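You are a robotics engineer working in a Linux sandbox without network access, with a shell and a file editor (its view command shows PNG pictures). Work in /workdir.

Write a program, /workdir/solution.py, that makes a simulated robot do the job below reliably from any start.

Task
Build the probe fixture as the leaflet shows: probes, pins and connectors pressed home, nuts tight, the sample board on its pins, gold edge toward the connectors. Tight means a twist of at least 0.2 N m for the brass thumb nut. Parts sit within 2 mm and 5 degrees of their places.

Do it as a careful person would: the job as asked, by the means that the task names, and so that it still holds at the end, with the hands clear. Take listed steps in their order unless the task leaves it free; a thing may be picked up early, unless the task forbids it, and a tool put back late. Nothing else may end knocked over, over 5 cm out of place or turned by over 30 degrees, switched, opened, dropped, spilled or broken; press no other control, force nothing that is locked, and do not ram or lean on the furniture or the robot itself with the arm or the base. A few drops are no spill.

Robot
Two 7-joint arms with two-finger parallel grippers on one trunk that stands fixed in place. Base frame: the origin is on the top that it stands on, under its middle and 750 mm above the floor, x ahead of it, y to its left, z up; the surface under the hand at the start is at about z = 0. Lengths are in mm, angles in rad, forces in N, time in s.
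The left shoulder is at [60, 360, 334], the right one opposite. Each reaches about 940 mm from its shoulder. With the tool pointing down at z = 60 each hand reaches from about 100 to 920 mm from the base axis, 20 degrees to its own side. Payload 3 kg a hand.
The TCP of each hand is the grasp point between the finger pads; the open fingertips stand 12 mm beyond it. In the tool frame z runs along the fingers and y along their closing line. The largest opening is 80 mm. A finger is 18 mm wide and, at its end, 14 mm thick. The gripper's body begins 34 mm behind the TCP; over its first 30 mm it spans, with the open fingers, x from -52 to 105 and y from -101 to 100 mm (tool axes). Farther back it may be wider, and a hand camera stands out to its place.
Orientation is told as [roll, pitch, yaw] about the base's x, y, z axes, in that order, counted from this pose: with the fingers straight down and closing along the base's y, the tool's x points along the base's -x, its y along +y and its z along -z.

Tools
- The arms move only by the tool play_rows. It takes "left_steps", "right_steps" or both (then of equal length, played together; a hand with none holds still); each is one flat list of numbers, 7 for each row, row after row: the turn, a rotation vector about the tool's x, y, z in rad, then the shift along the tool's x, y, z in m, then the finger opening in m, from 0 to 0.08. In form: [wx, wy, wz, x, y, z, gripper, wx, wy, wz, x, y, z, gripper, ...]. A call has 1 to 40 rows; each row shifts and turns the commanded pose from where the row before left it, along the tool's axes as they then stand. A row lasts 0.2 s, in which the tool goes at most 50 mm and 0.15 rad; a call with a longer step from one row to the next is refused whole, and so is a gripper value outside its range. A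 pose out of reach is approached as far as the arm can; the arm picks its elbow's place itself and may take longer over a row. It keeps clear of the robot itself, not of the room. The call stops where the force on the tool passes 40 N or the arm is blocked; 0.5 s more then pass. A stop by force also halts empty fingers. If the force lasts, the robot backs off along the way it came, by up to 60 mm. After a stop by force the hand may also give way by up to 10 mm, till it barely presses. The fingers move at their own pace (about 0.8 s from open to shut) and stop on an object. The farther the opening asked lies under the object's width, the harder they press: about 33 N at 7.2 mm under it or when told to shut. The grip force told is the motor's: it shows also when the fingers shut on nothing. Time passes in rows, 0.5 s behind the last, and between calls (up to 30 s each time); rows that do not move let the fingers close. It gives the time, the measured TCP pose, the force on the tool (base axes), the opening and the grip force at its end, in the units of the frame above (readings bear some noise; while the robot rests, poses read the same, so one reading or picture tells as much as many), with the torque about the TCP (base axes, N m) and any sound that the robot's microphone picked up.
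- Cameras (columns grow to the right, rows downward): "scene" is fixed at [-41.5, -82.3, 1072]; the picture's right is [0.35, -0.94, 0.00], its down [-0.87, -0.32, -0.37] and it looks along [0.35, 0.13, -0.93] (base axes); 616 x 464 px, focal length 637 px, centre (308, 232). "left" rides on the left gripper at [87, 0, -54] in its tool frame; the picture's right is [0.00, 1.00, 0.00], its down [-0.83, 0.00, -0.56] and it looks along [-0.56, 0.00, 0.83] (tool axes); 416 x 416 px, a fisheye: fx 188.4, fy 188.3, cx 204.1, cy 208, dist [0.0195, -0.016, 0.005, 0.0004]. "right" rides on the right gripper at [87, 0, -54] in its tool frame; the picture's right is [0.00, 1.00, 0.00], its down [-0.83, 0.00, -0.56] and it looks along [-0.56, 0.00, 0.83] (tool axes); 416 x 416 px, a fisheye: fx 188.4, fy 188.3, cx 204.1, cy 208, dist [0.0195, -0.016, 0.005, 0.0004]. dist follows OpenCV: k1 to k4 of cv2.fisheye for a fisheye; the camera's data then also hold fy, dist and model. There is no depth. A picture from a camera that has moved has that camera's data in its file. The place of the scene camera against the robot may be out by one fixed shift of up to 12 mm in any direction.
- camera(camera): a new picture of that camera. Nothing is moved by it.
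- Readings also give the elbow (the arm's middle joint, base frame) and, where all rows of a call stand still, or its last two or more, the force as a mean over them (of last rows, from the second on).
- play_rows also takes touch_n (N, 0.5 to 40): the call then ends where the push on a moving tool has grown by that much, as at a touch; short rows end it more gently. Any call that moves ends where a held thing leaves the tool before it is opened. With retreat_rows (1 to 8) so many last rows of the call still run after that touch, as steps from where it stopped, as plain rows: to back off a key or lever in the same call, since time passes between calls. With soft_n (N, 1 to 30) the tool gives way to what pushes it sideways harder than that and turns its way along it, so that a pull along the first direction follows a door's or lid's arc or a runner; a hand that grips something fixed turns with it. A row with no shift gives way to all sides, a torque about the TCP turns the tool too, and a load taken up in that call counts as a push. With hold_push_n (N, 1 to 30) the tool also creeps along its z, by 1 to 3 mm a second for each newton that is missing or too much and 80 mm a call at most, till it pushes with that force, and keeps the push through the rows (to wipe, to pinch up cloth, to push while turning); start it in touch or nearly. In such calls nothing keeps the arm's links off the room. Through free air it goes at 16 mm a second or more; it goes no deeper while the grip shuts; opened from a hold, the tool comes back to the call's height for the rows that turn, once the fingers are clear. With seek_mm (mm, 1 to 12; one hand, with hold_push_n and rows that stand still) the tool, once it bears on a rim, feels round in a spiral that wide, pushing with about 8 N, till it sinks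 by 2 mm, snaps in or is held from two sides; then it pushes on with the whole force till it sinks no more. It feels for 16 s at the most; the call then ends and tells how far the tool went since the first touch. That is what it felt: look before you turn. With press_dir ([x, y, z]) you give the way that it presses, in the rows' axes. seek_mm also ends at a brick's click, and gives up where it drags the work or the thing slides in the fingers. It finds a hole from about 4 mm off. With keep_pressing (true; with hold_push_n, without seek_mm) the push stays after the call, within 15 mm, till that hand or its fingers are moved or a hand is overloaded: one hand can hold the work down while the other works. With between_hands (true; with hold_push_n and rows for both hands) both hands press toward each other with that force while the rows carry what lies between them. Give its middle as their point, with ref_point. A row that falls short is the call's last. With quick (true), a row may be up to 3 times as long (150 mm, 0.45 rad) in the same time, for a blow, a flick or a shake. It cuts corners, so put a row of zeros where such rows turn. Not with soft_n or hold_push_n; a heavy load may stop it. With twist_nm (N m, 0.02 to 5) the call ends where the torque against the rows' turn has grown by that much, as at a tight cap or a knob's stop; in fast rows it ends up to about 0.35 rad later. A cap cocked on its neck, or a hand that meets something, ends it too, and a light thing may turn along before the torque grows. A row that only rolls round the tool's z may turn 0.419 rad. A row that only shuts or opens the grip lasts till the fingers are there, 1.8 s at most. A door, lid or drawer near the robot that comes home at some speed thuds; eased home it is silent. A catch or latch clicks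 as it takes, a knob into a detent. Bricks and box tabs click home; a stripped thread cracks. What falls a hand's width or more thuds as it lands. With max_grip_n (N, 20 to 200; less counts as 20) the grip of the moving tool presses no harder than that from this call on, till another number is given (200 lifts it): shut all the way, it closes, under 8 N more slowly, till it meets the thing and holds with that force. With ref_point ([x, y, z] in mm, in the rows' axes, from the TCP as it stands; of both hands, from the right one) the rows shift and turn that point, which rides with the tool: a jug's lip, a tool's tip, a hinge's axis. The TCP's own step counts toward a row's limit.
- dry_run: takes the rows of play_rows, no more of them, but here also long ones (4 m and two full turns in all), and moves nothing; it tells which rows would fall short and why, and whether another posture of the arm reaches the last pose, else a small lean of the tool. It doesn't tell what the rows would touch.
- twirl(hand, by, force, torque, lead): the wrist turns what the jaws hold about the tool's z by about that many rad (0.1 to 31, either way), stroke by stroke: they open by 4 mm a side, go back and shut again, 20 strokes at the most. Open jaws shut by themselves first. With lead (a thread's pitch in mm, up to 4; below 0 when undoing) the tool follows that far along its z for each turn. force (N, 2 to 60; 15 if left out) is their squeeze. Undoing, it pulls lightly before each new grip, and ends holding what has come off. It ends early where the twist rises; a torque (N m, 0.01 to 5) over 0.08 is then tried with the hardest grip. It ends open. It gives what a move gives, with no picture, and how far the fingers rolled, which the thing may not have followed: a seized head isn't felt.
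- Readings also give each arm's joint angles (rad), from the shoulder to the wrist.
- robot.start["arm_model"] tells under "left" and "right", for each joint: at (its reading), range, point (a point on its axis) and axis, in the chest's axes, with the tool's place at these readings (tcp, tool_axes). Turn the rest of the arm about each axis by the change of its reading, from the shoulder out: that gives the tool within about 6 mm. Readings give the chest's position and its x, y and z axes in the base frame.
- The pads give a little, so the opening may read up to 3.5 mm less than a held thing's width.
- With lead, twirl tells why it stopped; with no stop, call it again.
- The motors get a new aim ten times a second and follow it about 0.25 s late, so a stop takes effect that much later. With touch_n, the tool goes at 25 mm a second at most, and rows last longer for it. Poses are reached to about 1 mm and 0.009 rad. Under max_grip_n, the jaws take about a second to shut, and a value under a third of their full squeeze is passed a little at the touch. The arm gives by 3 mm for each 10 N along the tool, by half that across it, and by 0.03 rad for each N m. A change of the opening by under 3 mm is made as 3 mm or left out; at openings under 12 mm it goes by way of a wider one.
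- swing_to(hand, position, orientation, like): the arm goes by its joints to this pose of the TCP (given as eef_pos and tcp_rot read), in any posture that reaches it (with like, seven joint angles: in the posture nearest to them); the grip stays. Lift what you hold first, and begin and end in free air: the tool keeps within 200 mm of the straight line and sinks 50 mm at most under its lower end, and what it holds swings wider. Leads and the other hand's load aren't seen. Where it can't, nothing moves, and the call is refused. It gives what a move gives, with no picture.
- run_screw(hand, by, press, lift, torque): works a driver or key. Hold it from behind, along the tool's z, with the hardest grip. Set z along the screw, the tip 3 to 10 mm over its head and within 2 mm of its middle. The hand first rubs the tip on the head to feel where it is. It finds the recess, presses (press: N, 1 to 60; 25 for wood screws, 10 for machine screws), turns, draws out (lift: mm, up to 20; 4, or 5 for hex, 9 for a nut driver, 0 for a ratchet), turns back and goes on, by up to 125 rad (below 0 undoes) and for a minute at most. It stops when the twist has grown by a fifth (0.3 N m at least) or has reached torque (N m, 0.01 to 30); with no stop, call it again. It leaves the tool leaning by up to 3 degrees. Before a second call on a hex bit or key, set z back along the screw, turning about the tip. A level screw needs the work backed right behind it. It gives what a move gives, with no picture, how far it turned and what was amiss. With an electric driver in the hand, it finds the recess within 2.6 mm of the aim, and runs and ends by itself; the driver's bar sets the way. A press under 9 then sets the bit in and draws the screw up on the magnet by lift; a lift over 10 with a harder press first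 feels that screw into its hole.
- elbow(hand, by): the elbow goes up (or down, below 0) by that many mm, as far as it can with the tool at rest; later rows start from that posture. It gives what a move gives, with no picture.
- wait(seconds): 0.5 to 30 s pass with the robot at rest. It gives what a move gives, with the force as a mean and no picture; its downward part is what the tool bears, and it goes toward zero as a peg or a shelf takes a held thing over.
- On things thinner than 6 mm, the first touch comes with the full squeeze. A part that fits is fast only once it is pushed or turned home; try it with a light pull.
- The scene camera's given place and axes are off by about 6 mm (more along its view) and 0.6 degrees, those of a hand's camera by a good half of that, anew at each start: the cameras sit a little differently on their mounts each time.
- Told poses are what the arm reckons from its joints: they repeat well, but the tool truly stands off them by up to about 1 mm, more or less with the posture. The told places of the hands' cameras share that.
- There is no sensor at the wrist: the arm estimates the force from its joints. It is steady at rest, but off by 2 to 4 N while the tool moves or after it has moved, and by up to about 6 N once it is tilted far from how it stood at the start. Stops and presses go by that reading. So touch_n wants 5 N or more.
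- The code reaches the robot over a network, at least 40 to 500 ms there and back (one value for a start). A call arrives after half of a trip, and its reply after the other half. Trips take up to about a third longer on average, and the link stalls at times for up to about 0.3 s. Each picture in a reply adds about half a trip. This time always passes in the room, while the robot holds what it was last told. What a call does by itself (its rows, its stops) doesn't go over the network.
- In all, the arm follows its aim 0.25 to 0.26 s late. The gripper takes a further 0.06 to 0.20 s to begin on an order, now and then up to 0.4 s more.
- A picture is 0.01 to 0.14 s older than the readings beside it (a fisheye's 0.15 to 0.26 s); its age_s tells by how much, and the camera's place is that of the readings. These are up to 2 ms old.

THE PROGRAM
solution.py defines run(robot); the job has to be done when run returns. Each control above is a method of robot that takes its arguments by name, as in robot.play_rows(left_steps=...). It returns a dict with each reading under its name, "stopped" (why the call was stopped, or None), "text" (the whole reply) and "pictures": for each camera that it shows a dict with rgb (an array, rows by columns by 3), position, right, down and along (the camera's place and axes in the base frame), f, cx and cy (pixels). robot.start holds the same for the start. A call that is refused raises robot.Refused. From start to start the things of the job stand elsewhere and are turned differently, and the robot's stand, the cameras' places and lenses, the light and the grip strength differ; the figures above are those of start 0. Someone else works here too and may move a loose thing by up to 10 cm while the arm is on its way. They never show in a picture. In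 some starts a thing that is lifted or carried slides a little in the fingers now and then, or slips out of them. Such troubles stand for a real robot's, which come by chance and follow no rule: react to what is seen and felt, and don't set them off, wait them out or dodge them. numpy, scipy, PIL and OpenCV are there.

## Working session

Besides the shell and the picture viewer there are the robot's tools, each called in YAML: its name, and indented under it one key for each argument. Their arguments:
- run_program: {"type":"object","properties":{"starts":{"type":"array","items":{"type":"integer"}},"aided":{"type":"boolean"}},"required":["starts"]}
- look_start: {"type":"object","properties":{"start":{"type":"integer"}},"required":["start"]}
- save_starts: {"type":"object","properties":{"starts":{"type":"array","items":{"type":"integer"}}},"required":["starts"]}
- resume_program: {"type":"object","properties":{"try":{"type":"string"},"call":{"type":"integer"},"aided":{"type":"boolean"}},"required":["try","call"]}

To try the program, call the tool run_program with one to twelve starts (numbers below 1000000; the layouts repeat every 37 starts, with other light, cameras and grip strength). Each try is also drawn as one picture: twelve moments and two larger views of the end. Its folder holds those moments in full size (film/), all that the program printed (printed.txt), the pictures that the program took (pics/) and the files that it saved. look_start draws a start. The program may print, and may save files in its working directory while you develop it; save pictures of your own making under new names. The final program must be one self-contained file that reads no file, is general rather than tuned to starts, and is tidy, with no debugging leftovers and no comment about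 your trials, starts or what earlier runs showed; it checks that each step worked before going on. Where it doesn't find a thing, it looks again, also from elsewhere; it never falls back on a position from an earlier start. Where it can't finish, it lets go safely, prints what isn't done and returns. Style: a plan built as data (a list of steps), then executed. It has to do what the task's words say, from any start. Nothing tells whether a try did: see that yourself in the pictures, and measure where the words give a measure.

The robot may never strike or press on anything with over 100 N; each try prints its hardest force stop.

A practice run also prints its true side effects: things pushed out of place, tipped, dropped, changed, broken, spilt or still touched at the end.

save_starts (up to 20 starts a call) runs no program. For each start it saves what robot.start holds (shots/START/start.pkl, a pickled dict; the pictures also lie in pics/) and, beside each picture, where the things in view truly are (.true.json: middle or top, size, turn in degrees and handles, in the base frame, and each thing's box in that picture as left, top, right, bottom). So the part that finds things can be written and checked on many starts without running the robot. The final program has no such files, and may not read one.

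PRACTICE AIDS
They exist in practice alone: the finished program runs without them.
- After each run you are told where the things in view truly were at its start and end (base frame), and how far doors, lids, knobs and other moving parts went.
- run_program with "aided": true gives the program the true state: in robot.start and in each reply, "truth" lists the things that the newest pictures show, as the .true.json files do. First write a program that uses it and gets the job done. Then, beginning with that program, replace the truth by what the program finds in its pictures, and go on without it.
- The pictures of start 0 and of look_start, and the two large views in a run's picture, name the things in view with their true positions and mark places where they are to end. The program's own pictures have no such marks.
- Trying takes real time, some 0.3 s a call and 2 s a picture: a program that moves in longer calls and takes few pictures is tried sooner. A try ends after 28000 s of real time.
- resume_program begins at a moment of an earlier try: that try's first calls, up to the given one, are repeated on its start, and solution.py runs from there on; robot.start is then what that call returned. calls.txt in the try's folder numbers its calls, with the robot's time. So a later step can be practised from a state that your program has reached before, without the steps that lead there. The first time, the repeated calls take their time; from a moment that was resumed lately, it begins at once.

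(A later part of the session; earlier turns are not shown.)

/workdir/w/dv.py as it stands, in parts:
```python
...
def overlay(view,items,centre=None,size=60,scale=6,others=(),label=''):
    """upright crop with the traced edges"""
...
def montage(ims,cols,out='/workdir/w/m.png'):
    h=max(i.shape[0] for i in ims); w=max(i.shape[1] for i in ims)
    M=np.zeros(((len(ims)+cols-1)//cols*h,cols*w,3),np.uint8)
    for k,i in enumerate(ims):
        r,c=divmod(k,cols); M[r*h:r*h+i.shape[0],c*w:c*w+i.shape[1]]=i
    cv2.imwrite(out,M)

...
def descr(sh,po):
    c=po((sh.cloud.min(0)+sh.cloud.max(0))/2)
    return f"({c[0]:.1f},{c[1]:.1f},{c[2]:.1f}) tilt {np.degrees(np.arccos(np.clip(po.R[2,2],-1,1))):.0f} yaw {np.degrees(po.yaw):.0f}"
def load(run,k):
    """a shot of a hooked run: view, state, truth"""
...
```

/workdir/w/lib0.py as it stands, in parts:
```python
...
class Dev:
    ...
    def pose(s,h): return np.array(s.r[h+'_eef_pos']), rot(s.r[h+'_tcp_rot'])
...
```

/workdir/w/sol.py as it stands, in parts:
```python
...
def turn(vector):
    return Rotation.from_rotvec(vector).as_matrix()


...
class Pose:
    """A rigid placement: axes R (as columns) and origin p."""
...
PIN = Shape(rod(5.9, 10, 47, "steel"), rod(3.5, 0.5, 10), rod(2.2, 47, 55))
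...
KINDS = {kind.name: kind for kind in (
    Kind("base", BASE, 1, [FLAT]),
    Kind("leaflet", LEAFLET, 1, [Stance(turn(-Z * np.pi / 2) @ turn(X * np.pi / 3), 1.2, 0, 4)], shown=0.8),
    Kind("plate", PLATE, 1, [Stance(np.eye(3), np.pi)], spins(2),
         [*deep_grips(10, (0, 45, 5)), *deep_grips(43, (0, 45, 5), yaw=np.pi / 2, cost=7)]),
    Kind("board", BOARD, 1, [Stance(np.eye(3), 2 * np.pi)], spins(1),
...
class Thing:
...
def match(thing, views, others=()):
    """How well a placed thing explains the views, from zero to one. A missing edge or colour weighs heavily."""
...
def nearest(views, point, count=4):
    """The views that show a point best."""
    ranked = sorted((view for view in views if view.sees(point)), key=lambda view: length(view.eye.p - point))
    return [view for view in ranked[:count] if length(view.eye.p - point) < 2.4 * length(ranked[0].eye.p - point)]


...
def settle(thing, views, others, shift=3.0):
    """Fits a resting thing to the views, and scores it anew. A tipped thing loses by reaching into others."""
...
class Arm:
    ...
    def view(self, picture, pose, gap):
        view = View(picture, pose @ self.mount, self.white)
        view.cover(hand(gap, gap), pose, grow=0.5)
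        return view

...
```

```bash
cd /workdir/w/src; cat 85_job.py 90_plan.py
```

```text
# ---------------------------------------------------------------- the skills

THREAD_PITCH, STROKE = 1.5, 3.2
TURNING_GRIPS = [Grip(Pose(tool_axes(0, lean), 15.5 * Z), 25, 4 * abs(lean)) for lean in (0, 0.13, -0.13, 0.26, -0.26)]


def likeliest(misses):
    """Where a narrow hole most likely lies, across and along the fingers' closing line, after these misses."""
    grid = np.dstack(np.meshgrid(*[np.linspace(-3, 3, 61)] * 2))
    chance = np.exp(-1.3 * length(grid / (0.9, 0.55)))
    for miss in misses:
        chance *= 1 - 0.92 * np.exp(-(length(grid - miss) / 0.7) ** 4)
    return grid.reshape(-1, 2)[blur(chance, 4).argmax()]


class Job(Bench):
    """What the robot does with the parts. Each skill checks its result and raises Mishap if it is amiss."""

    def creep(self, arm, target, step=10):
        """Goes on to the target till something is touched twice. Tells whether it got about there."""
        for _ in range(2):
            if not arm.go(target, step=step, touch_n=6)[0] or length(arm.pose.p - target.p) < 2:
                return True
        return length(arm.pose.p - target.p) < 4

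    def grasp(self, arm, thing, grip, play, giver=None):
        """Checks the thing's place from close by, goes in and shuts the fingers on it."""
        tool = thing.pose @ grip.pose
        back = -55 * tool.R[:, 2]
        arm.opening = grip.width + play
        self.travel(arm, tool + back, [tool], alone=not giver)
        view, others = arm.look(), self.known(but=thing)
        if giver:
            others = [Thing(hand(round(giver.gap), round(giver.gap)), giver.pose)]
        doubt = [0.01, 0.01, 0.01, 1.5, 1.5, 1.5] if giver else [0.01, 0.01, 0.1, 3, 3, 0.5]
        pose = fit(thing.shape, thing.pose, [view], doubt, others)
        if giver or match(replace(thing, pose=pose), [view], others) > 0.45 * min(thing.score, 0.5):
            thing.pose = pose
        elif thing not in self.trusted:
            thing.score = 0
            raise Mishap(f"the {thing.kind.name} doesn't seem to be where it was")
        target = thing.pose @ grip.pose
        reached = self.creep(arm, target + back * 0.6) and self.creep(arm, target)
        if reached:
            arm.shut()
        if not reached or not (2 if grip.cost is None else grip.width - 3.5) < arm.gap < grip.width + 2.5:
            arm.shunned.append(tool)
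            arm.open(grip.width + play)
            arm.go(arm.aim + back * min(1, length(arm.pose.p - (tool + back).p) / 55), step=15)
            thing.score *= bool(giver)
            raise Mishap(f"the fingers didn't get hold of the {thing.kind.name}")
        off = target.inverse()(arm.pose.p) * [1, 0, 1]
        arm.held, arm.grip = thing, grip._replace(pose=grip.pose @ Pose(p=off), width=min(grip.width, round(arm.gap) + 2))

    def lift(self, arm):
        """Raises the part just grasped. One beside an arm's column is drawn away first, lest it catch there."""
        cloud, away = arm.held.pose(arm.held.shape.cloud), 0
        for one in self.arms:
            near = length((cloud - one.shoulder)[:, :2]).min()
            away = away + unit((arm.held.middle - one.shoulder) * [1, 1, 0]) * max(0, 125 - near)
        arm.play([arm.aim + 9 * Z, arm.aim + 12 * Z + away, arm.aim + 30 * Z + away], step=10)

    def check_hold(self, arm, view):
        """Fits the held part to a new view, since it may have slid or turned between the pads. Tells whether it could."""
        thing, tool, tried = arm.held, arm.pose, []
        views, fingers = [view.bare], [Thing(hand(arm.grip.width + 1, arm.grip.width + 1), tool)]
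        for slide, swing in product((0, 3, 6, 9, -3, -6), [0] if thing.kind.round else (0, 0.12, -0.12, 0.25, -0.25)):
            moved = bool(slide or swing)
            doubt = [0, 0, 0, 0.2, 0.3] if thing.kind.round else [2e-4 * thing.shape.radius, 0.03, 0.01, 1, 0.4]
            pose = thing.pose.turned(swing * tool.R[:, 1], tool.p) + -slide * Z
            for _ in range(1 + (thing.kind.name in LARGE)):
                pose = fit(thing.shape, pose, views, [*doubt, 0.3 + moved], fingers, tool.R, tool.p)
            tried.append((match(replace(thing, pose=pose), views, fingers) - 0.05 * bool(slide) - 0.4 * abs(swing), pose))
        score, pose = max(tried, key=lambda trial: trial[0])
        if score > 0.15:
            thing.pose, arm.grip = pose, arm.grip._replace(pose=pose.inverse() @ tool)
        return score > 0.15

    def release(self, arm):
        arm.open(max(arm.gap + 7, 18))
        arm.go(arm.aim + 50 * Z, step=20)

    def hand_over(self, way):
        giver, taker, thing = way.pick.arm, way.place.arm, way.thing
        self.travel(giver, way.tool)
        self.check_hold(giver, giver.look())
        thing.pose = thing.pose @ way.twin
        giver.grip = giver.grip._replace(pose=way.twin.inverse() @ giver.grip.pose)
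        self.grasp(taker, thing, way.place.grip, 10, giver)
        giver.open(giver.gap + 7)
        giver.go(giver.aim + -70 * giver.aim.R[:, 2], step=15)
        return taker

    def set_down(self, arm):
        """Lays the held part on a free spot of the table."""
        thing, grip, options = arm.held, arm.grip, []
        taken = np.vstack([self.bulky, *[other.pose(other.shape.cloud[::4]) for other in self.known(but=thing)]])
        spots = np.array(list(product(spread(130, 440, 25), spread(-420, 520, 25))))
        room = np.array([length(taken[:, :2] - spot).min() for spot in spots]) - thing.shape.radius
        trunk = length(spots[:, None] - np.vstack([one.columns for one in self.arms])).min(1) - thing.shape.radius
        merit = (np.minimum(room, 70) + 0.25 * np.minimum(trunk, 240) - 0.04 * length(spots - arm.pose.p[:2])
                 - 0.1 * np.abs(spots[:, 1]))
        levels = [Pose(), Pose(thing.pose.R), Pose(turn(-tilt_of(-arm.pose.R[:, 2])) @ thing.pose.R)]
        level = min(levels, key=lambda pose: pose(thing.shape.middle)[2] - thing.shape.lowest(pose) + tilt_cost(pose @ grip.pose) / 2)
        for i in best_apart(merit - merit.min(), spots, 60, 6):
            poses = [Pose(spin.R @ level.R, [*spots[i], 0] - spin.R @ level.R @ thing.shape.middle) for spin in spins(12)]
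            poses = [pose + -min(pose(thing.shape.cloud)[:, 2].min(), hand(20, 20).lowest(pose @ grip.pose) - 1) * Z for pose in poses]
            for hold in holds([arm], grip, poses, self.surroundings(poses[0].p, thing), (7,)):
                options.append((hold.cost - 0.2 * merit[i], hold.pose @ grip.pose))
        for _, tool in sorted(options, key=lambda option: option[0]):
            if self.try_travel(arm, tool + 50 * Z, [tool]):
                self.creep(arm, tool + -2 * Z, step=3)
                self.release(arm)
                thing.score = 0
                return
        raise Unfinished(f"there is no free spot for the {thing.kind.name}")

    def choose(self, things, seat):
        """The cheapest way to bring one of the things to the seat. Easy ways are sought first."""
        at_seat = self.surroundings(seat.p + 20 * Z)
        for bound in (3, 6, 11, 20, 2 * TOO_HARD):
            way = Way(bound, None, None)
            for thing in things:
                other = best_way(self.arms, thing, seat, self.surroundings(thing.middle, thing), at_seat, way.cost)
                way = other if other.thing else way
            if way.thing:
                return way
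        for arm in self.arms:
            arm.shunned.clear()
        things[0].score = 0
        raise Mishap(f"the fingers find no room around the {things[0].kind.name}")

    def fetch(self, step):
        """Takes a part of the step's kind in a grip that suits its seat. Tells which arm has it, if one has."""
        seat = self.base.pose @ step.seat
        if all(thing.seat for thing in self.known(step.part)):
            self.hunt(KINDS[step.part], (self.known("tray") + [self.base])[0].middle)
        loose = [thing for thing in self.known(step.part) if not thing.seat]
        in_the_way = [thing for thing in loose if (abs(self.base.pose.inverse()(thing.middle)) < BASE.halves[0] * [1, 1, 9]).all()]
        way = self.choose(in_the_way or loose, seat)
        arm, way.thing.pose = way.pick.arm, way.pick.pose
        self.grasp(arm, way.thing, way.pick.grip, way.pick.play)
        self.lift(arm)
        if not way.place:
            self.set_down(arm)
            raise Mishap(f"the {step.part} was laid where it can be gripped better")
        return self.hand_over(way) if way.tool else arm

    def touch_down(self, arm, step, home):
        """Lifts the held part clear and lowers it toward home till it touches. Tells how high it stays."""
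        top = home + (step.entry + 3) * Z
        arm.play([arm.aim + max(0, top.p[2] - arm.aim.p[2]) * Z, top, top], step=8)
        arm.go(home + (step.rest - 1.5) * Z, step=step.pace, touch_n=6)
        return arm.pose.p[2] - home.p[2]

    def peck(self, arm, step, home):
        """Touches down around home till the part sinks in deeper than on the rim. Tells whether it did."""
        across = unit(np.cross(home.R[:, 1], Z))
        axes, misses, heights = np.array([across, np.cross(Z, across)]), [], [step.entry + 0.7]
        for last in np.arange(10) == 9:
            shift = misses[np.argmin(heights[1:])] if last else likeliest(misses)
            heights.append(self.touch_down(arm, step, home + shift @ axes))
            if heights[-1] < np.median(heights[:-1]) - (0.7 if last else 1.2):
                return True
            misses.append(axes @ (arm.pose.p - home.p))
        return False

    def press_in(self, arm, step, home, width):
        """Finds the hole and presses the part into it. Tells whether it was heard to snap home."""
        if not self.peck(arm, step, home):
            return False
        entered = arm.pose
        snapped = "snap" in arm.shove(step.push, entered.p[2] - home.p[2]) or "snap" in arm.seek(step.push, width)
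        arm.go(entered + (arm.pose.p - entered.p)[2] * Z, strict=False)
        return snapped

    def slip_on(self, arm, step, home, width):
        """Lowers the part over its studs or pins, feeling for them if it stops high. Tells whether it went down."""
        slack = min(5, step.entry / 3)
        if self.touch_down(arm, step, home) > slack / 2:
            arm.seek(step.push, width)
        return arm.pose.p[2] - home.p[2] < slack and length((arm.pose.p - home.p)[:2]) < width + 2

    def catch_thread(self, arm, step, home, _):
        """Sets the nut on its stud and gives it a first turn. Tells whether it then withstands a light pull."""
        if not self.peck(arm, step, home):
            return False
        self.stroke(arm, self.free_turn(arm, arm.held.pose, arm.grip), strict=False)
        return arm.go(arm.aim + 5 * Z, step=1, touch_n=6)[0]

    def insert(self, arm, step):
        """Brings the held part over its seat and puts it on. Tells whether it went home."""
        thing, seat = arm.held, self.base.pose @ step.seat
        twins = [seat @ twin for twin in thing.kind.twins]
        if step.rest:
            twins = sorted(twins, key=lambda pose: -self.free_turn(arm, pose, arm.grip))[:6]
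        options = holds([arm], arm.grip, twins, self.surroundings(seat.p + 20 * Z), (7,))
        if not options or not thing.kind.goes_on_in(arm.grip):
            return False
        seat = self.base.pose.inverse() @ options[0].pose

        def over(height):
            return self.base.pose @ (seat + height * Z) @ arm.grip.pose

        def hidden(tool):
            """The share of the base that the part hides from the camera."""
            inward = arm.grip.pose @ tool.inverse()
            return np.isfinite(thing.shape.entries(arm.grip.pose(MOUNT.p), (inward @ self.base.pose)(BASE.core))).any(1).mean()

        def align():
            """Finds the part and the base anew. Tells whether the part still hangs as it should."""
            view = arm.look()
            sound = self.check_hold(arm, view) or thing.kind.name not in LARGE
            if sound and hidden(arm.pose) < 0.6:
                self.check_base(view)
            return sound

        high = CARRY - over(0).p[2]
        lookouts = [(over(high) + aside * self.base.pose.R[:, 1], abs(aside) / 50) for aside in (0, 90, -90, 130, -130)]
        lookout, _ = min(lookouts, key=lambda option: option[1] + arm.strain(option[0]) + 10 * hidden(option[0]))
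        self.travel(arm, lookout, [over(high), over(0)])
        if not align():
            return False
        if length(over(high).p - arm.aim.p) > 15:
            arm.go(over(high))
        for width in (3, 4, 6):
            arm.go(over(step.entry + 9), step=20)
            if align() and step.seating(self, arm, step, over(0), width):
                thing.seat = seat + step.rest * Z
                self.move_base(self.base.pose)
                return True
            arm.go(arm.aim + max(0, (over(step.entry + 5).p - arm.aim.p)[2]) * Z, step=8)
        return False

    def as_seen(self, thing, views):
        """A part that should be on its seat, as the views show it there or a little higher."""
        self.check_base(views[-1], thing)
        others = self.known(but=thing)
        seen = [replace(thing, pose=fit(thing.shape, thing.pose + rise * Z, views, [0.01, 0.01, 0.02, 0.5, 0.5, 2], others))
                for rise in (0, 3.5, 7)]
        return max((replace(one, score=match(one, views, others)) for one in seen), key=lambda one: one.score)

    def check_level(self, arm, thing):
        """Checks in a picture, and in doubt in two more, that the part lies right down on its seat."""
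        views = [arm.look()]
        for doubts in range(3):
            views += self.look_at(thing.middle, views) if doubts else []
            seen = self.as_seen(thing, views)
            if seen.score > 0.2 and length(seen.middle - thing.middle) < 2:
                return
        thing.pose, thing.score, thing.seat = seen.pose, seen.score * (seen.score > SURE), None
        raise Mishap(f"the {thing.kind.name} doesn't sit on its seat")

    def tamp(self, arm, thing, force):
        """Presses on the middle of a part's top with the shut fingers, which levels it if it went in cocked."""
        above, opening, tips = arm.aim, arm.opening, hand(0, 0).cloud @ arm.aim.R.T
        top = thing.middle + thing.shape.halves[0][2] * Z
        tool = Pose(above.R, top - tips[tips[:, 2] < tips[:, 2].min() + 0.8].mean(0))
        arm.shut()
        arm.go(tool + 10 * Z, step=20)
        if arm.go(tool + -3 * Z, step=2, touch_n=6)[0]:
            arm.shove(force, max(0, arm.pose.p[2] - tool.p[2]))
        arm.go(above, step=20)
        arm.open(opening)

    def leave(self, arm, step):
        """Lets go of a seated part and checks that it stays. A small one is felt for if it is hard to see."""
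        thing, tool, width = arm.held, arm.aim, arm.gap
        self.release(arm)
        if step.tamp:
            self.tamp(arm, thing, step.tamp)
        if thing.kind.name in LARGE:
            self.check_level(arm, thing)
        elif self.as_seen(thing, [arm.look()]).score < 0.2:
            self.creep(arm, tool)
            arm.shut()
            if abs(arm.gap - width) > 2.5:
                thing.score, thing.seat = 0, None
            self.release(arm)
            if not thing.seat:
                raise Mishap(f"the {thing.kind.name} didn't stay on its seat")

    def mount(self, step):
        """Puts a part of the step's kind on its seat, unless one is there. Tells which it is."""
        for thing in self.known(step.part):
            place = self.base.pose.inverse() @ thing.pose
            if step.rest and not thing.seat and not any(arm.held for arm in self.arms) and place.R[2, 2] > 0.98:
                if length((place.p - step.seat.p)[:2]) < 3:
                    thing.seat = step.seat + max(0, place.p[2] - step.seat.p[2]) * Z
            if thing.seat and length((thing.seat.p - step.seat.p)[:2]) < 1:
                return thing
        arm = next((arm for arm in self.arms if arm.held), None) or self.fetch(step)
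        thing = arm.held
        if not self.insert(arm, step):
            self.set_down(arm)
            raise Mishap(f"the {step.part} didn't go home")
        self.leave(arm, step)
        return thing

    def free_turn(self, arm, pose, grip):
        """How far the arm can turn a nut clockwise from this pose on, in this grip."""
        leaflets = Surroundings(pose.p, self.known("leaflet"), self.bulky)
        for angle in np.arange(0, STROKE + 0.1, 0.2):
            tool = pose.turned(-angle * Z, pose.p) @ grip.pose
            if arm.strain(tool) + leaflets.cramp(hand(25, 35), tool) > 3:
                return max(0, angle - 0.2)
        return STROKE

    def stroke(self, arm, angle, lead=THREAD_PITCH, pace=ROLL - 0.005, **options):
        """Turns the tool clockwise about the nut, sinking with the thread. Tells whether the twist stopped it."""
        start, axis = arm.aim, (arm.aim @ arm.grip.pose.inverse()).p
        turns = np.linspace(0, angle, int(abs(angle) / pace) + 2)[1:]
        poses = [start.turned(-a * Z, axis) + -a * lead / (2 * np.pi) * Z for a in turns]
        return arm.play([*poses, poses[-1]], **options)[0]

    def screw_on(self, step):
        """Puts a nut on its stud and runs it down, stroke by stroke, till the twist shows that it is tight."""
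        nut, options = self.mount(step), []
        for arm, spin, grip in product(self.arms, nut.kind.twins, TURNING_GRIPS):
            tool = Pose(spin.R, nut.pose.p) @ grip.pose
            angle = self.free_turn(arm, Pose(spin.R, nut.pose.p), grip)
            twist = arm.bearing(tool)[2] - angle / 2
            cost = grip.cost + abs(twist) / 3 - angle + length(arm.aim.p - tool.p) / 1000
            options.append((cost, arm, grip, tool.R, angle))
        _, arm, grip, R, angle = min(options, key=lambda option: option[0])
        if angle < 0.6:
            raise Unfinished("the hand has no room to turn the nut")

        def start():
            return Pose(R, nut.pose(grip.pose.p))

        def take_hold():
            """Opens the fingers, turns them back and shuts them anew. Tells whether the nut is between them."""
            arm.opening = 35
            back = np.linspace(arm.bearing(start())[1] - arm.bearing(arm.aim)[1], 0, 9)
            arm.play([arm.aim, *[start().turned(-a * Z, nut.pose.p) for a in back[:: 1 if back[0] > 0.4 else 8]], start()])
            arm.shut()
            return abs(arm.gap - grip.width) < 2.5

        arm.opening = 35
        self.travel(arm, start() + 30 * Z, [start()])
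        self.check_base(arm.look())
        arm.grip, stops, turned, down, tight = grip, 0, 0, False, False
        reached = self.creep(arm, start())
        while reached and turned < 55 and take_hold():
            if stops >= (3 if down else 5):
                self.stroke(arm, 0.6, 0, pace=0.1, strict=False)
                tight = True
                break
            if stops or turned > 42:
                stopped = self.stroke(arm, 0.6, 0, pace=0.1, twist_nm=0.23)
            else:
                stopped = self.stroke(arm, angle, THREAD_PITCH * (not down), twist_nm=0.3)
            done = max(0.3, arm.bearing(start())[1] - arm.bearing(arm.pose)[1])
            stops, turned = (stops + 1) * stopped, turned + done
            nut.seat = Pose(p=np.maximum(step.seat.p, nut.seat.p - done * THREAD_PITCH / (2 * np.pi) * Z))
            down = nut.seat.p[2] == step.seat.p[2]
            self.move_base(self.base.pose)
        self.release(arm)
        if tight:
            nut.seat = step.seat
            self.move_base(self.base.pose)
        if not (tight and down):
            self.check_level(arm, nut)
        if not tight:
            raise Mishap("the nut doesn't get tight")

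    def do(self, step):
        """Does a step. After a Mishap it finds what is lost and tries again, every third time from the arms' rest."""
        for attempt in range(1, 19):
            try:
                for arm in self.arms * (attempt % 3 == 0):
                    self.park(arm)
                self.find_lost()
                return step.skill(self, step) if step.part else step.skill(self)
            except (Mishap, self.refused) as mishap:
                print(f"{step.name}: {mishap}.")
        raise Unfinished("it failed again and again")

    def clear_away(self):
        """Lays down whatever is still held and takes both hands away."""
        for arm in self.arms:
            try:
                if arm.held:
                    self.set_down(arm)
                self.park(arm)
            except (Mishap, Unfinished, self.refused) as trouble:
                print(f"While clearing away: {trouble}.")


# ---------------------------------------------------------------- the plan

# seat: where the part's foot ends, in the base's frame; seating: how it is brought there from above;
# entry: how far above the seat it first meets the fixture; push: the force to seat it (N);
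# tamp: the force with which it is then pressed level; rest: how high it stays till it is turned;
# pace: the length of a row while it feels its way down.
Step = namedtuple("Step", "name skill part seat seating entry push tamp rest pace", defaults=(None, None, None, 0, 0, 0, 0, 2))


def mount(part, x, y, level, seating, skill=Job.mount, **how):
    return Step(f"the {part} at ({x}, {y})", skill, part, Pose(p=(x, y, level)), seating, **how)


PLAN = [
    Step("finding the parts", Job.survey),
    *[mount(f"{colour} probe", x, y, 36, Job.press_in, entry=10, push=17) for colour, places in SOCKETS.items() for x, y in places],
    *[mount("pin", x, y, 36, Job.press_in, entry=10, push=25) for x, y in BUSHINGS],
    mount("grey connector", -45, -66, 37, Job.press_in, entry=10.5, push=26, tamp=18),
    mount("green connector", 45, -66, 37, Job.press_in, entry=10.5, push=26, tamp=18),
    *[mount("spacer", x, y, 35, Job.slip_on, entry=44, push=8, pace=4) for x, y in STUDS],
    mount("plate", 0, 20, 64, Job.slip_on, entry=30, push=10, pace=4),
    *[mount("nut", x, y, 69, Job.catch_thread, Job.screw_on, entry=10, rest=8, pace=1) for x, y in STUDS],
    mount("board", 0, 20, 83, Job.slip_on, entry=11, push=6),
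]


def run(robot):
    job, left = Job(robot), list(PLAN)
    try:
        while left:
            job.do(left[0])
            left.pop(0)
    except Unfinished as reason:
        print(f"Stopped, because {reason}. Not done: {'; '.join(step.name for step in left)}.")
    job.clear_away()
    if not left:
        print("The fixture is built.")
```

```bash
cd /workdir/w; echo 'CAP=3600' > extra.py; cat hook.py dv.py build.py sh.py; cat t50.py; ls ../runs | tail -30
```

```text
# ================= development hook (not part of the final program)
import pickle as _pk, time as _tm, sys as _sys, os as _os, traceback as _tb
_LOG=open('log.txt','w'); _ST={'n':0,'truth':None,'clock':0,'shots':0,'cpu':_tm.process_time()}
RESUME=None; CAP=2300
def log(*a): print(*a,file=_LOG,flush=True)
def _f(v,k=1): return '('+','.join(f'{x:.{k}f}' for x in v)+')'
def _d(t,po=None):
    po=po or t.pose; sh=t.shape; c=po((sh.cloud.min(0)+sh.cloud.max(0))/2)
    return f"{_f(c)} t{np.degrees(np.arccos(np.clip(po.R[2,2],-1,1))):.1f} y{np.degrees(po.yaw):.1f}"
_NM={'fixture base':'base','white spacer':'spacer','guide plate':'plate','green sample board':'board','locating pin':'pin','brass thumb nut':'nut'}
def _tr(t):
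    T=[u for u in _ST['truth'] or [] if t.kind and _NM.get(u['name'],u['name'])==t.kind.name]
    if not T: return ''
    u=min(T,key=lambda u:length(np.array(u['centre'])-t.middle))
    return f" TRUE {_f(u['centre'],0)} t{u['tilt']} y{u['yaw']:.0f}"
class _Proxy:
    def __init__(s,robot): s._r=robot; s.start=robot.start; s.Refused=robot.Refused
    def __getattr__(s,name):
        f=getattr(s._r,name)
        def call(**kw):
            cpu=_tm.process_time()-_ST['cpu']
            if _ST['clock']>CAP: log('CAPPED'); raise SystemExit('capped')
            try: r=f(**kw)
            except s.Refused as e: log('  REFUSED',name,e); raise
            _ST['cpu']=_tm.process_time(); _ST['n']+=1; _ST['clock']=r.get('clock',_ST['clock'])
            head=f"  #{_ST['n']} {_ST['clock']:.0f}s"+(f" cpu{cpu:.0f}" if cpu>1.5 else '')
            if name=='camera': _ST['truth']=r.get('truth'); log(head,'camera',kw['camera'],'shot',_ST['shots'])
            elif name=='dry_run':
                if 'fall short' in r['text']: log(head,'dry',r['text'][:300].replace('\n',' '))
            else:
                side='left' if 'left_steps' in kw or kw.get('hand')=='left' else 'right'; g=lambda k:r[side+'_'+k]
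                opts={k:v for k,v in kw.items() if not k.endswith('_steps') and k!='press_dir'}
                extra=[l for l in r['text'].split('\n') if 'heard' in l or 'reach' in l or 'since' in l]
                log(head,side[0],name if name!='play_rows' else f"{len(kw[side+'_steps'])//7}r",opts or '',_f(g('eef_pos')),_f(g('tcp_rot'),2),'F',_f(g('wrist_force'),0),f"Mz{g('moment')[2]:.2f} o{g('opening')} g{g('grip_force'):.0f} q7 {g('joint angles')[6]:.2f} q3 {g('joint angles')[2]:.2f}",('STOP '+r['stopped'][:60]) if r['stopped'] else '',*[e[:200] for e in extra])
            return r
        return call
def _wrap(cls,name,before=None,after=None):
    old=getattr(cls,name)
    def new(self,*a,**k):
        if before: before(self,*a,**k)
        r=old(self,*a,**k)
        if after: after(self,r,*a,**k)
        return r
    setattr(cls,name,new)
def _shot(arm,r):
    _os.makedirs('shots',exist_ok=True); job=_ST['job']
    _pk.dump(dict(side=arm.side,pic=r[0],pose=(r[1].R,r[1].p),gap=r[2],truth=_ST['truth'],n=_ST['n'],state=_state(job,False)),open(f"shots/{_ST['shots']}.pkl",'wb')); _ST['shots']+=1
_wrap(Arm,'shoot',after=_shot)
_P=lambda p:None if p is None else (p.R,p.p)
_U=lambda p:None if p is None else Pose(*p)
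def _state(job,bulky=True):
    return dict(things=[(t.kind.name,_P(t.pose),t.stance and tuple(t.stance),t.score,_P(t.seat)) for t in job.things],bulky=job.bulky if bulky else None,
      arms=[dict(aim=_P(a.aim),pose=_P(a.pose),gap=a.gap,opening=a.opening,mount=_P(a.mount),white=a.white,held=job.things.index(a.held) if a.held else None,grip=a.grip and (_P(a.grip.pose),*a.grip[1:]),shunned=[_P(p) for p in a.shunned],shoulder=a.shoulder) for a in job.arms],n=_ST['n'])
def _restore(job,S):
    job.things=[Thing(LEAFLET_STAND if n=='leaflet' else KINDS[n].shape,_U(p),KINDS[n],st and Stance(*st),sc,_U(se)) for n,p,st,sc,se in S['things']]
    if S['bulky'] is not None: job.bulky=S['bulky']
    for a,d in zip(job.arms,S['arms']):
        a.aim,a.pose,a.gap,a.opening,a.mount,a.white=_U(d['aim']),_U(d['pose']),d['gap'],d['opening'],_U(d['mount']),d['white']
        a.joints=[0]*7; a.held=None if d['held'] is None else job.things[d['held']]; a.grip=d['grip'] and Grip(_U(d['grip'][0]),*d['grip'][1:]); a.shunned=[_U(p) for p in d['shunned']]
RECHECK=False
def _do(job,step):
    _ST['job']=job; k=_ALL.index(step)
    if k==20 and RECHECK:
        for s in _ALL[16:20]:
            log(f"== STEP 99 recheck")
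            try: job.screw_on(s)
            except Mishap: pass
    pass; _os.makedirs('states',exist_ok=True); _pk.dump(_state(job),open(f'states/{k}.pkl','wb'))
    log(f"== STEP {k} {step.name} after call {_ST['n']} at {_ST['clock']:.0f}s")
_ALL=list(PLAN)
_wrap(Job,'do',before=_do)
def _hd(h):
    tool=h.pose@h.grip.pose; tilt,yaw,tw=h.arm.bearing(tool)
    return f"{h.arm.side[0]} c{h.cost:.1f} g{h.grip.cost or 0:.1f}{'SNATCH' if h.grip.cost is None else ''} w{h.grip.width} t{np.degrees(length(tilt)):.0f} z{tool.p[2]:.0f} play{h.play}"
_wrap(Job,'choose',after=lambda job,w,*a:log(f"WAY {w.cost:.1f} {w.thing.kind.name} {_d(w.thing)} | {_hd(w.pick)} | {_hd(w.place) if w.place else 'RELAY'} {'HANDOVER' if w.tool else ''}"))
_wrap(Job,'note',after=lambda job,r,t:log(f"NOTE {t.kind.name} {t.score:.2f} {_d(t)}{_tr(t)}"))
_wrap(Job,'check_hold',after=lambda job,r,arm,view:log(f"HOLD {_d(arm.held)}{_tr(arm.held)} tcp in part {_f(arm.grip.pose.p)} lean {_f(np.degrees(tilt_of(-arm.grip.pose.R[:,2]))[:2])} best {_ST.get('best',0):.2f}") or _ST.update(best=0))
for _n in ('hunt','set_down','hand_over','look_closer'): _wrap(Job,_n,before=lambda job,*a,_n=_n,**k:log('DO',_n))
_match=match
def match(thing,views,others=()):
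    s=_match(thing,views,others); fr=_sys._getframe(1); who=fr.f_code.co_name
    if who in('<genexpr>','<listcomp>'): who=fr.f_back.f_code.co_name
    if who=='check_hold': _ST['best']=max(_ST.get('best',0),s)
    elif who!='settle': log(f"   {who}: {thing.kind.name if thing.kind else ''} {s:.2f} {_d(thing)}{_tr(thing)}")
    return s
_mi=Mishap.__init__
def _mishap(self,*a): log('MISHAP',*a); _mi(self,*a)
Mishap.__init__=_mishap
_run=run
def run(robot):
    global PLAN
    robot=_Proxy(robot)
    if RESUME:
        S=_pk.load(open(f'/workdir/runs/{RESUME[0]}/states/{RESUME[1]}.pkl','rb')); PLAN=_ALL[RESUME[1]:RESUME[2]]; _ST['n']=S['n']
        robot.start={**_pk.load(open('/workdir/shots/0/start.pkl','rb')),**robot.start}
        _wrap(Job,'__init__',after=lambda job,r,*a:_restore(job,S))
    try: _run(robot)
    except Exception: log(_tb.format_exc()); raise
    log(f"END at {_ST['clock']:.0f}s, {_ST['n']} calls, {_ST['shots']} shots, cpu {_tm.process_time():.0f} mem {__import__('resource').getrusage(0).ru_maxrss//1024}")
import sys,glob,pickle; sys.path.insert(0,'/workdir/w')
from sol import *
import sol
def shots(run): return pickle.load(open(glob.glob(f'/workdir/runs/{run}')[0]+'/shots.pkl','rb'))
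def toolpose(read,h):
    r=read[h+'_tcp_rot']; return Pose(tool_axes(r[2],r[1],r[0]),read[h+'_eef_pos'])
RUNS=[f'013_start{i}' for i in (1,2,3,6,8,9,12,17,20,24,26,28)]
def overlay(view,items,centre=None,size=60,scale=6,others=(),label=''):
    """upright crop with the traced edges"""
    if centre is None: c=np.array([208,208.]); size=208
    else: c=np.round(view.project(np.array(centre,float)))
    M=np.array([[-scale,0,(c[0]+size)*scale],[0,-scale,(c[1]+size)*scale]],float)
    im=cv2.warpAffine(np.uint8(view.rgb[:,:,::-1]),M,(int(2*size*scale),int(2*size*scale)),flags=cv2.INTER_CUBIC)
    for k,(sh,po) in enumerate(items):
        _,px,n,_=trace(view,sh,po,others)
        for p,nn in zip(px,n):
            t=np.array([-nn[1],nn[0]])*2.0/scale
            a=M@[*(p-t),1]; b=M@[*(p+t),1]
            cv2.line(im,tuple(int(v*8) for v in a),tuple(int(v*8) for v in b),(255,0,255),1,cv2.LINE_AA,3)
    cv2.putText(im,label,(3,14),0,0.5,(0,255,255),1)
    return im
def montage(ims,cols,out='/workdir/w/m.png'):
    h=max(i.shape[0] for i in ims); w=max(i.shape[1] for i in ims)
    M=np.zeros(((len(ims)+cols-1)//cols*h,cols*w,3),np.uint8)
    for k,i in enumerate(ims):
        r,c=divmod(k,cols); M[r*h:r*h+i.shape[0],c*w:c*w+i.shape[1]]=i
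    cv2.imwrite(out,M)

def hand_shape(o):
    f=[block(20,14,-8,12,None,0,s*(o/2+7)) for s in(-1,1)]+[block(20,18,-20,-8,None,0,s*(o/2+14)) for s in(-1,1)]+[block(20,26,-34,-20,None,0,s*(o/2+17)) for s in(-1,1)]
    return Shape(block(44,204,-110,-34),*f,step=50)
NOM=Pose(Rotation.from_matrix(np.array([[0,1,0],[-.8271,0,-.562],[-.562,0,.8271]]).T).as_matrix(),[86.55,0,-53.35])
def mount(e): return NOM.turned(np.array(e[:3]),NOM.p)+np.array(e[3:6])
def pts_of(view,shape,pose):
    P,D,F=shape.outline(pose.inverse()(view.eye.p)[None]); return pose(P[0]),D[0]@pose.R.T,F[0]
def ba(build,x0,sig,windows=(5,4,3,2,1.5,1,1,1),verbose=False,eps=None):
    """build(x)-> list of (view,shape,pose,others); views' eye set by build (copy)"""
    x=np.array(x0,float); sig=np.array(sig,float)
    for w in windows:
        items=build(x); C=[]
        for v,sh,po,oth in items:
            P,D,F=pts_of(v,sh,po); px=v.project(P); al=v.project(P+D)-px
            k=F&unhidden(v,P,[Thing(sh,po),*oth])&(length(al)>.25*188/length(P-v.eye.p))
            n=unit(al[k])[:,::-1]*[-1,1]
            if k.sum()==0: C.append((k,px[k],n,np.zeros(0),np.zeros(0))); continue
            o,c=edge_offsets(v,px[k],n,w); C.append((k,px[k],n,o,c/(1+(o/(.6*w))**2)/w**2*4))
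        J=[]
        for i in range(len(x)):
            d=np.zeros(len(x)); h=min(sig[i]*.3,.2); d[i]=h; col=[]
            if h==0: J.append(np.zeros(sum(len(c[3]) for c in C))); continue
            for (v,sh,po,_),(k,px,n,o,c) in zip(build(x+d),C):
                P=pts_of(v,sh,po)[0]
                col.append(((v.project(P[k])-px)*n).sum(-1)/h*sig[i] if len(P)==len(k) else np.zeros(k.sum()))
            J.append(np.concatenate(col))
        J=np.array(J).T; o=np.concatenate([c[3] for c in C]); W=np.concatenate([c[4] for c in C])
        H=J.T@(J*W[:,None])+np.eye(len(x))
        x=x+sig*np.linalg.solve(H,J.T@(W*o)-(x-x0)/np.where(sig>0,sig,1))
        if verbose: print(w,len(o),np.sqrt((W*o*o).sum()/W.sum()).round(3),np.round(x,3))
    return x,np.sqrt((W*o*o).sum()/W.sum()),np.sqrt(np.diag(np.linalg.inv(H)))*sig
import copy
def views_of(S,idx,M=NOM):
    out=[]
    for i in idx:
        s=S[i]; T=toolpose(s['read'],s['cam']); v=View(s['pic'],T@M[s['cam']][0],M[s['cam']][1]) if isinstance(M,dict) else View(s['pic'],T@M); v.T=T; v.cam=s['cam']
        v.cover(hand_shape(s['read'][s['cam']+'_opening']),T,grow=1.5 if isinstance(M,dict) else 6); out.append(v)
    return out
def re_eye(v,M,k=1):
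    v.lines(0); u=copy.copy(v); u.eye=v.T@M; u.focal=v.focal*np.float32(k); return u
def flat(x,y,z,yaw): return Pose(turn(Z*yaw),[x,y,z])
_cache={}
def calib(run):
    import os
    f=f'/workdir/w/cal_{run}.pkl'
    if os.path.exists(f): return {h:(Pose(*v[:2]),v[2]) for h,v in pickle.load(open(f,'rb')).items()}
    S=shots(run); M={}
    for h in('left','right'):
        P=[s['pic'] for s in S if s['cam']==h and s['read'][h+'_opening']>79.5][:6]
        if P: M[h]=calibrate(P)
    pickle.dump({h:(m.R,m.p,w) for h,(m,w) in M.items()},open(f,'wb')); return M
def truth(run):
    S=shots(run); T={}
    for s in S:
        for t in s['truth'] or []: T[(t['name'],tuple(t['centre']))]=t
    return list(T.values())

NAMES={'fixture base':'base','white spacer':'spacer','guide plate':'plate','green sample board':'board','locating pin':'pin','brass thumb nut':'nut'}
def descr(sh,po):
    c=po((sh.cloud.min(0)+sh.cloud.max(0))/2)
    return f"({c[0]:.1f},{c[1]:.1f},{c[2]:.1f}) tilt {np.degrees(np.arccos(np.clip(po.R[2,2],-1,1))):.0f} yaw {np.degrees(po.yaw):.0f}"
def load(run,k):
    """a shot of a hooked run: view, state, truth"""
    import types
    s=pickle.load(open(glob.glob(f'/workdir/runs/{run}')[0]+f'/shots/{k}.pkl','rb')); U=lambda p:None if p is None else Pose(*p)
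    d=s['state']['arms'][s['side']=='left']; tool=U(s['pose'])
    v=View(s['pic'],tool@U(d['mount']),d['white'] if d['white'] is not None else (190,)*3); v.cover(hand(s['gap'],s['gap']),tool,grow=0.5); v.T=tool
    things=[Thing(LEAFLET_STAND if n=='leaflet' else KINDS[n].shape,U(p),KINDS[n],st and Stance(*st),sc,U(se)) for n,p,st,sc,se in s['state']['things']]
    return types.SimpleNamespace(view=v,tool=tool,things=things,held=None if d['held'] is None else things[d['held']],grip=d['grip'] and Grip(U(d['grip'][0]),*d['grip'][1:]),truth=s['truth'],gap=s['gap'],n=s['n'],side=s['side'],mount=U(d['mount']),pic=s['pic'])
"""build.py [final]: src/*.py -> /workdir/w/sol.py (library) ; and /workdir/solution.py with 'dev' or 'final'"""
import glob,sys
text=''.join(open(f).read() for f in sorted(glob.glob('/workdir/w/src/*.py'))).rstrip()+'\n'
open('/workdir/w/sol.py','w').write(text)
if len(sys.argv)>1:
    if sys.argv[1]=='dev': text+='\n\n'+open('/workdir/w/hook.py').read()
    if len(sys.argv)>2: text+='\n\n'+open(sys.argv[2]).read()
    open('/workdir/solution.py','w').write(text)
"""sh.py run:shot[:x,y,z[:size]] ... overlay of all known things"""
from dv import *
ims=[]
for a in sys.argv[1:]:
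    a=a.split(':'); s=load(a[0],int(a[1])); T=[t for t in s.things if t.score>0]
    c=None if len(a)<3 else np.array(eval(a[2]),float); size=int(a[3]) if len(a)>3 else 80
    ims.append(overlay(s.view,[(t.shape,t.pose) for t in T if t.kind.name not in('leaflet',)] if '-n' not in a else [],c,size=size,scale=1.7 if c is None else 350/size,others=T,label=f'{a[0]} {a[1]}'))
montage(ims,2 if len(ims)<5 else 3)
"""t50.py run: replay the small-part survey offline"""
from dv import *
import resource,time,types,re,os
run=sys.argv[1]; log=open(f'/workdir/runs/{run}/log.txt').read().split('== STEP')[1]
# shots before the first small note
head=log.split('NOTE red probe')[0] if 'NOTE red probe' in log else log
n=max(int(k) for k in re.findall(r'shot (\d+)',head))+1
S=[load(run,k) for k in range(n)]; last=pickle.load(open(f'/workdir/runs/{run}/shots/{n-1}.pkl','rb'))
views=[]
for k in range(n):
    s=pickle.load(open(f'/workdir/runs/{run}/shots/{k}.pkl','rb')); d=last['state']['arms'][s['side']=='left']; tool=Pose(*s['pose'])
    v=View(s['pic'],tool@Pose(*d['mount']),d['white']); v.cover(hand(s['gap'],s['gap']),tool,grow=0.5); views.append(v)
T={}
for s in S:
    for t in s.truth or []: T[(t['name'],tuple(t['centre']))]=t
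b=Bench.__new__(Bench); b.things=[t for t in S[-1].things if t.kind.name in LARGE]; b.arms=Job(types.SimpleNamespace(start=pickle.load(open('/workdir/shots/0/start.pkl','rb')))).arms
b.bulky=find_bulky(views[:11],(90,620,-700,800))
def show(t,tag):
    c=t.pose((t.shape.cloud.min(0)+t.shape.cloud.max(0))/2); U=[u for u in T.values() if NAMES.get(u['name'],u['name'])==t.kind.name]
    u=min(U,key=lambda u:length(c-u['centre'])) if U else None; off=length(c-u['centre']) if u else -1
    if tag or off>3 or t.score<0.36 or '-v' in sys.argv: print('  ',tag,t.kind.name,'%.2f'%t.score,descr(t.shape,t.pose),'off %.0f'%off,u and (u['tilt'],u['yaw']))
b.look_closer=lambda t,v:show(t,'CLOSER')
t0=time.process_time(); tray=b.known('tray')[0]
b.locate([k for k in KINDS.values() if k.name not in LARGE],views,np.clip(around(tray.middle,260),(70,70,-700,-700),(540,540,700,700)),[5])
for t in b.things:
    if t.kind.name not in LARGE: show(t,'')
for u in T.values():
    nm=NAMES.get(u['name'],u['name'])
    if nm in KINDS and nm not in LARGE and not any(length(t.middle-u['centre'])<12 for t in b.known(nm)): print('   MISSED',u['name'],u['centre'],u['tilt'],u['yaw'])
print(run,n,'views cpu %.0f'%(time.process_time()-t0),'mem',resource.getrusage(resource.RUSAGE_SELF).ru_maxrss//1024,'missing',{k.name:b.missing(k) for k in KINDS.values() if b.missing(k)})
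026_start12
026_start2
026_start20
026_start23
026_start24
026_start26
026_start3
026_start5
026_start6
026_start8
026_start9
027_start10
027_start17
027_start2
027_start23
027_start26
027_start40
027_start5
027_start8
028_start17
029_start17
030_start23
031_start23
031_start37
031_start38
031_start41
031_start44
031_start48
031_start50
031_start51
```

```bash
cd /workdir/w; python3 build.py; grep -n "STEP 7\|STEP 8\|MISHAP\|DO \|NOTE pin\|shot \|END" ../runs/031_start44/log.txt | sed -n '40,100p' | cut -c1-220; cat > t70.py <<'E'
from dv import *
import types,time
run='031_start44'
S=[load(run,k) for k in range(42,48)]
views=[s.view for s in S]
for s in S: print(s.n,s.view.eye.p.round(0),[ (u['centre'],u['tilt'],u['yaw']) for u in s.truth if 'pin' in u['name']])
known=[t for t in S[-1].things if t.score>0]
u=[u for s in S for u in s.truth if 'pin' in u['name'] and u['tilt']>45][0]
print(u)
kind=KINDS['pin']
for yaw in np.arange(0,360,15):
    R=turn(np.radians(yaw)*Z)@turn(Y*np.pi/2)
    t=Thing(PIN,Pose(R,np.array(u['centre'])-R@[0,0,27.5]),kind,kind.stances[0])
    settle(t,nearest(views,t.middle),known)
    print(yaw,'%.2f'%t.score,descr(PIN,t.pose))
E
python3 t70.py
```

```text
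225:  #175 294s camera right shot 37
229:  #177 297s camera right shot 38
238:  #184 308s camera right shot 39
243:== STEP 7 the pin at (-56, 20) after call 184 at 308s
247:  #189 325s camera left shot 40
254:  #196 336s camera left shot 41
258:MISHAP the pin slipped out of the fingers
259:DO hunt
261:  #200 342s camera left shot 42
263:  #203 348s camera left shot 43
267:  #208 361s camera left shot 44
269:  #211 366s camera left shot 45
271:  #214 372s camera left shot 46
273:  #217 376s camera left shot 47
275:  #220 405s camera left shot 48
277:  #223 411s camera left shot 49
279:  #226 416s camera left shot 50
286:  #234 424s camera left shot 51
290:  #239 432s camera left shot 52
294:  #244 439s camera left shot 53
297:  #249 477s camera right shot 54
299:  #252 480s camera right shot 55
301:  #255 483s camera right shot 56
303:  #258 486s camera right shot 57
305:  #261 489s camera right shot 58
307:  #264 492s camera right shot 59
309:  #267 496s camera right shot 60
314:  #274 510s camera left shot 61
316:  #277 513s camera left shot 62
318:  #280 516s camera left shot 63
320:  #283 519s camera left shot 64
322:  #286 522s camera left shot 65
324:END at 559s, 288 calls, 66 shots, cpu 127 mem 453
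200 [404. 216. 158.] [([307.0, 164.0, 40.0], 90, -69.0), ([289.0, -160.0, 38.0], 0, -90.0)]
203 [278. 220. 158.] [([307.0, 164.0, 40.0], 90, -69.0), ([289.0, -160.0, 38.0], 0, -90.0)]
208 [494. 215. 157.] [([307.0, 164.0, 40.0], 90, -69.0), ([289.0, -160.0, 38.0], 0, -90.0)]
211 [341. 292. 175.] [([307.0, 164.0, 40.0], 90, -69.0), ([289.0, -160.0, 38.0], 0, -90.0)]
214 [228. 183. 175.] [([307.0, 164.0, 40.0], 90, -69.0), ([289.0, -160.0, 38.0], 0, -90.0)]
217 [267.  92. 158.] [([307.0, 164.0, 40.0], 90, -69.0), ([289.0, -160.0, 38.0], 0, -90.0)]
{'name': 'locating pin', 'centre': [307.0, 164.0, 40.0], 'size': [12.0, 12.0, 58.0], 'yaw': -69.0, 'tilt': 90, 'foot_top_z': [34.0, 47.0]}
0 0.11 (307.2,163.8,40.3) tilt 89 yaw -4
15 0.27 (307.0,163.7,40.3) tilt 90 yaw -8
30 0.23 (307.0,164.0,39.9) tilt 91 yaw -137
45 0.14 (307.6,164.3,38.9) tilt 89 yaw 46
60 0.12 (306.7,164.1,40.9) tilt 89 yaw 51
75 0.08 (306.7,163.2,39.7) tilt 90 yaw 75
90 0.07 (306.2,164.0,40.4) tilt 91 yaw -96
105 0.06 (306.7,163.9,40.7) tilt 88 yaw 104
120 0.04 (307.7,164.6,39.1) tilt 87 yaw 122
135 0.09 (308.0,163.5,41.7) tilt 90 yaw 115
150 0.08 (307.1,163.3,39.1) tilt 89 yaw 150
165 0.08 (306.4,164.3,40.1) tilt 91 yaw -16
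180 0.13 (307.0,164.3,41.0) tilt 90 yaw -113
195 0.26 (307.8,164.0,40.5) tilt 93 yaw 15
210 0.23 (307.8,164.1,39.7) tilt 93 yaw 32
225 0.09 (306.4,163.2,39.4) tilt 92 yaw 45
240 0.11 (306.6,163.1,40.1) tilt 91 yaw 63
255 0.07 (306.8,164.4,40.9) tilt 94 yaw 77
270 0.07 (307.2,165.3,39.1) tilt 92 yaw 91
285 0.08 (307.2,164.2,40.9) tilt 92 yaw 106
300 0.06 (307.1,165.0,41.5) tilt 94 yaw 124
315 0.10 (306.9,164.6,41.7) tilt 92 yaw 134
330 0.08 (306.7,164.0,39.5) tilt 91 yaw 159
345 0.06 (306.6,164.1,39.4) tilt 92 yaw 165
```

```bash
cd /workdir/w; sed -n 243,259p ../runs/031_start44/log.txt | cut -c1-250; cat > t70.py <<'E'
from dv import *
import types,time
run='031_start44'
S=[load(run,k) for k in range(42,48)]
views=[s.view for s in S]
known=[t for t in S[-1].things if t.score>0]
u=[u for s in S for u in s.truth if 'pin' in u['name'] and u['tilt']>45][0]
kind=KINDS['pin']; out=[]
for yaw in np.r_[10:35:4,190:215:4]:
  for dx in (-3,0,3):
    R=turn(np.radians(yaw)*Z)@turn(Y*np.pi/2)
    t=Thing(PIN,Pose(R,np.array(u['centre'])-R@[0,0,27.5+dx]),kind,kind.stances[0])
    settle(t,nearest(views,t.middle),known)
    out.append(t)
out.sort(key=lambda t:-t.score)
for t in out[:8]: print('%.2f'%t.score,descr(PIN,t.pose),t.pose.R[:,2].round(2),['%.2f'%match(t,[v],known) for v in views])
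t=out[0]
montage([overlay(v,[(PIN,t.pose)],t.middle,size=45,scale=5,others=known) for v in (views[0],views[1],views[3],views[4],views[5])]+[overlay(v,[],t.middle,size=45,scale=5,others=known) for v in (views[1],)],3)
E
python3 t70.py
```

```text
== STEP 7 the pin at (-56, 20) after call 184 at 308s
WAY 0.9 pin (242.1,-159.5,37.4) t0.0 y-86.3 | l c0.4 g0.0 w12 t0 z46 play13 | l c0.6 g0.0 w12 t0 z72 play7 
  #186 316s r 34r  (262.8,-741.3,338.1) (0.00,0.00,0.00) F (-0,0,0) Mz-0.16 o17.8 g0 q7 -0.91 q3 -0.52 
  #188 325s l 36r  (241.9,-160.0,102.9) (0.00,-0.00,-2.29) F (2,0,1) Mz0.05 o25.2 g0 q7 -0.76 q3 0.56 
  #189 325s camera left shot 40
   grasp: pin 0.34 (242.4,-160.6,37.4) t0.1 y-131.0 TRUE (243,-160,38) t0 y-90
  #190 327s l 4r {'touch_n': 6} (242.8,-161.2,79.7) (0.00,-0.00,-2.29) F (2,-1,2) Mz-0.12 o25.2 g0 q7 -0.73 q3 0.53 
  #191 330s l 5r {'touch_n': 6} (242.9,-161.3,47.3) (0.00,-0.00,-2.29) F (2,-0,1) Mz-0.01 o25.2 g0 q7 -0.69 q3 0.47 
  #192 331s l 1r  (242.9,-161.2,47.3) (0.00,-0.00,-2.29) F (2,0,1) Mz0.00 o11.1 g33 q7 -0.68 q3 0.47 
  #193 332s l 4r  (242.5,-160.5,76.7) (0.00,-0.00,-2.28) F (2,-0,-0) Mz-0.06 o11.1 g33 q7 -0.71 q3 0.52 
  #195 336s l 15r  (339.0,182.0,159.0) (0.00,0.00,-2.82) F (3,-1,1) Mz-0.17 o11.1 g33 q7 -2.41 q3 0.35 
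  #196 336s camera left shot 41
HOLD (339.1,182.0,149.1) t0.2 y-161.7 TRUE (340,182,150) t0 y-120 tcp in part (0.1,-0.0,37.7) lean (0.0,0.0) best 0.36
   check_base: base 0.63 (279.7,182.8,39.2) t0.0 y-162.0 TRUE (280,182,40) t0 y-162
  #197 338s l 5r  (339.4,180.8,91.6) (0.00,-0.00,-2.83) F (1,2,1) Mz0.01 o0.0 g25 q7 -2.31 q3 0.39 STOP stopped in row 5 (left hand): the held thing left the tool; 
MISHAP the pin slipped out of the fingers
DO hunt
0.28 (308.8,164.5,40.5) tilt 89 yaw -155 [-0.93 -0.36  0.02] ['0.29', '0.27', '0.21', '0.17', '0.27', '0.23']
0.28 (307.1,163.7,40.3) tilt 88 yaw 21 [0.93 0.37 0.03] ['0.29', '0.26', '0.19', '0.17', '0.29', '0.22']
0.28 (308.8,164.3,40.5) tilt 90 yaw 146 [-0.94 -0.33  0.  ] ['0.27', '0.27', '0.18', '0.17', '0.29', '0.21']
0.28 (307.5,164.0,40.5) tilt 90 yaw -16 [-0.93 -0.36 -0.01] ['0.34', '0.24', '0.23', '0.19', '0.24', '0.20']
0.28 (307.9,164.0,40.6) tilt 91 yaw 15 [-0.94 -0.34 -0.03] ['0.28', '0.25', '0.18', '0.18', '0.29', '0.18']
0.28 (307.1,163.7,40.4) tilt 90 yaw 157 [ 0.91  0.41 -0.01] ['0.26', '0.27', '0.24', '0.18', '0.24', '0.26']
0.28 (307.1,163.8,40.6) tilt 90 yaw -143 [ 0.94  0.33 -0.  ] ['0.27', '0.26', '0.17', '0.17', '0.30', '0.22']
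0.26 (305.4,163.1,40.3) tilt 92 yaw 12 [-0.94 -0.35 -0.03] ['0.27', '0.23', '0.19', '0.12', '0.24', '0.19']
```

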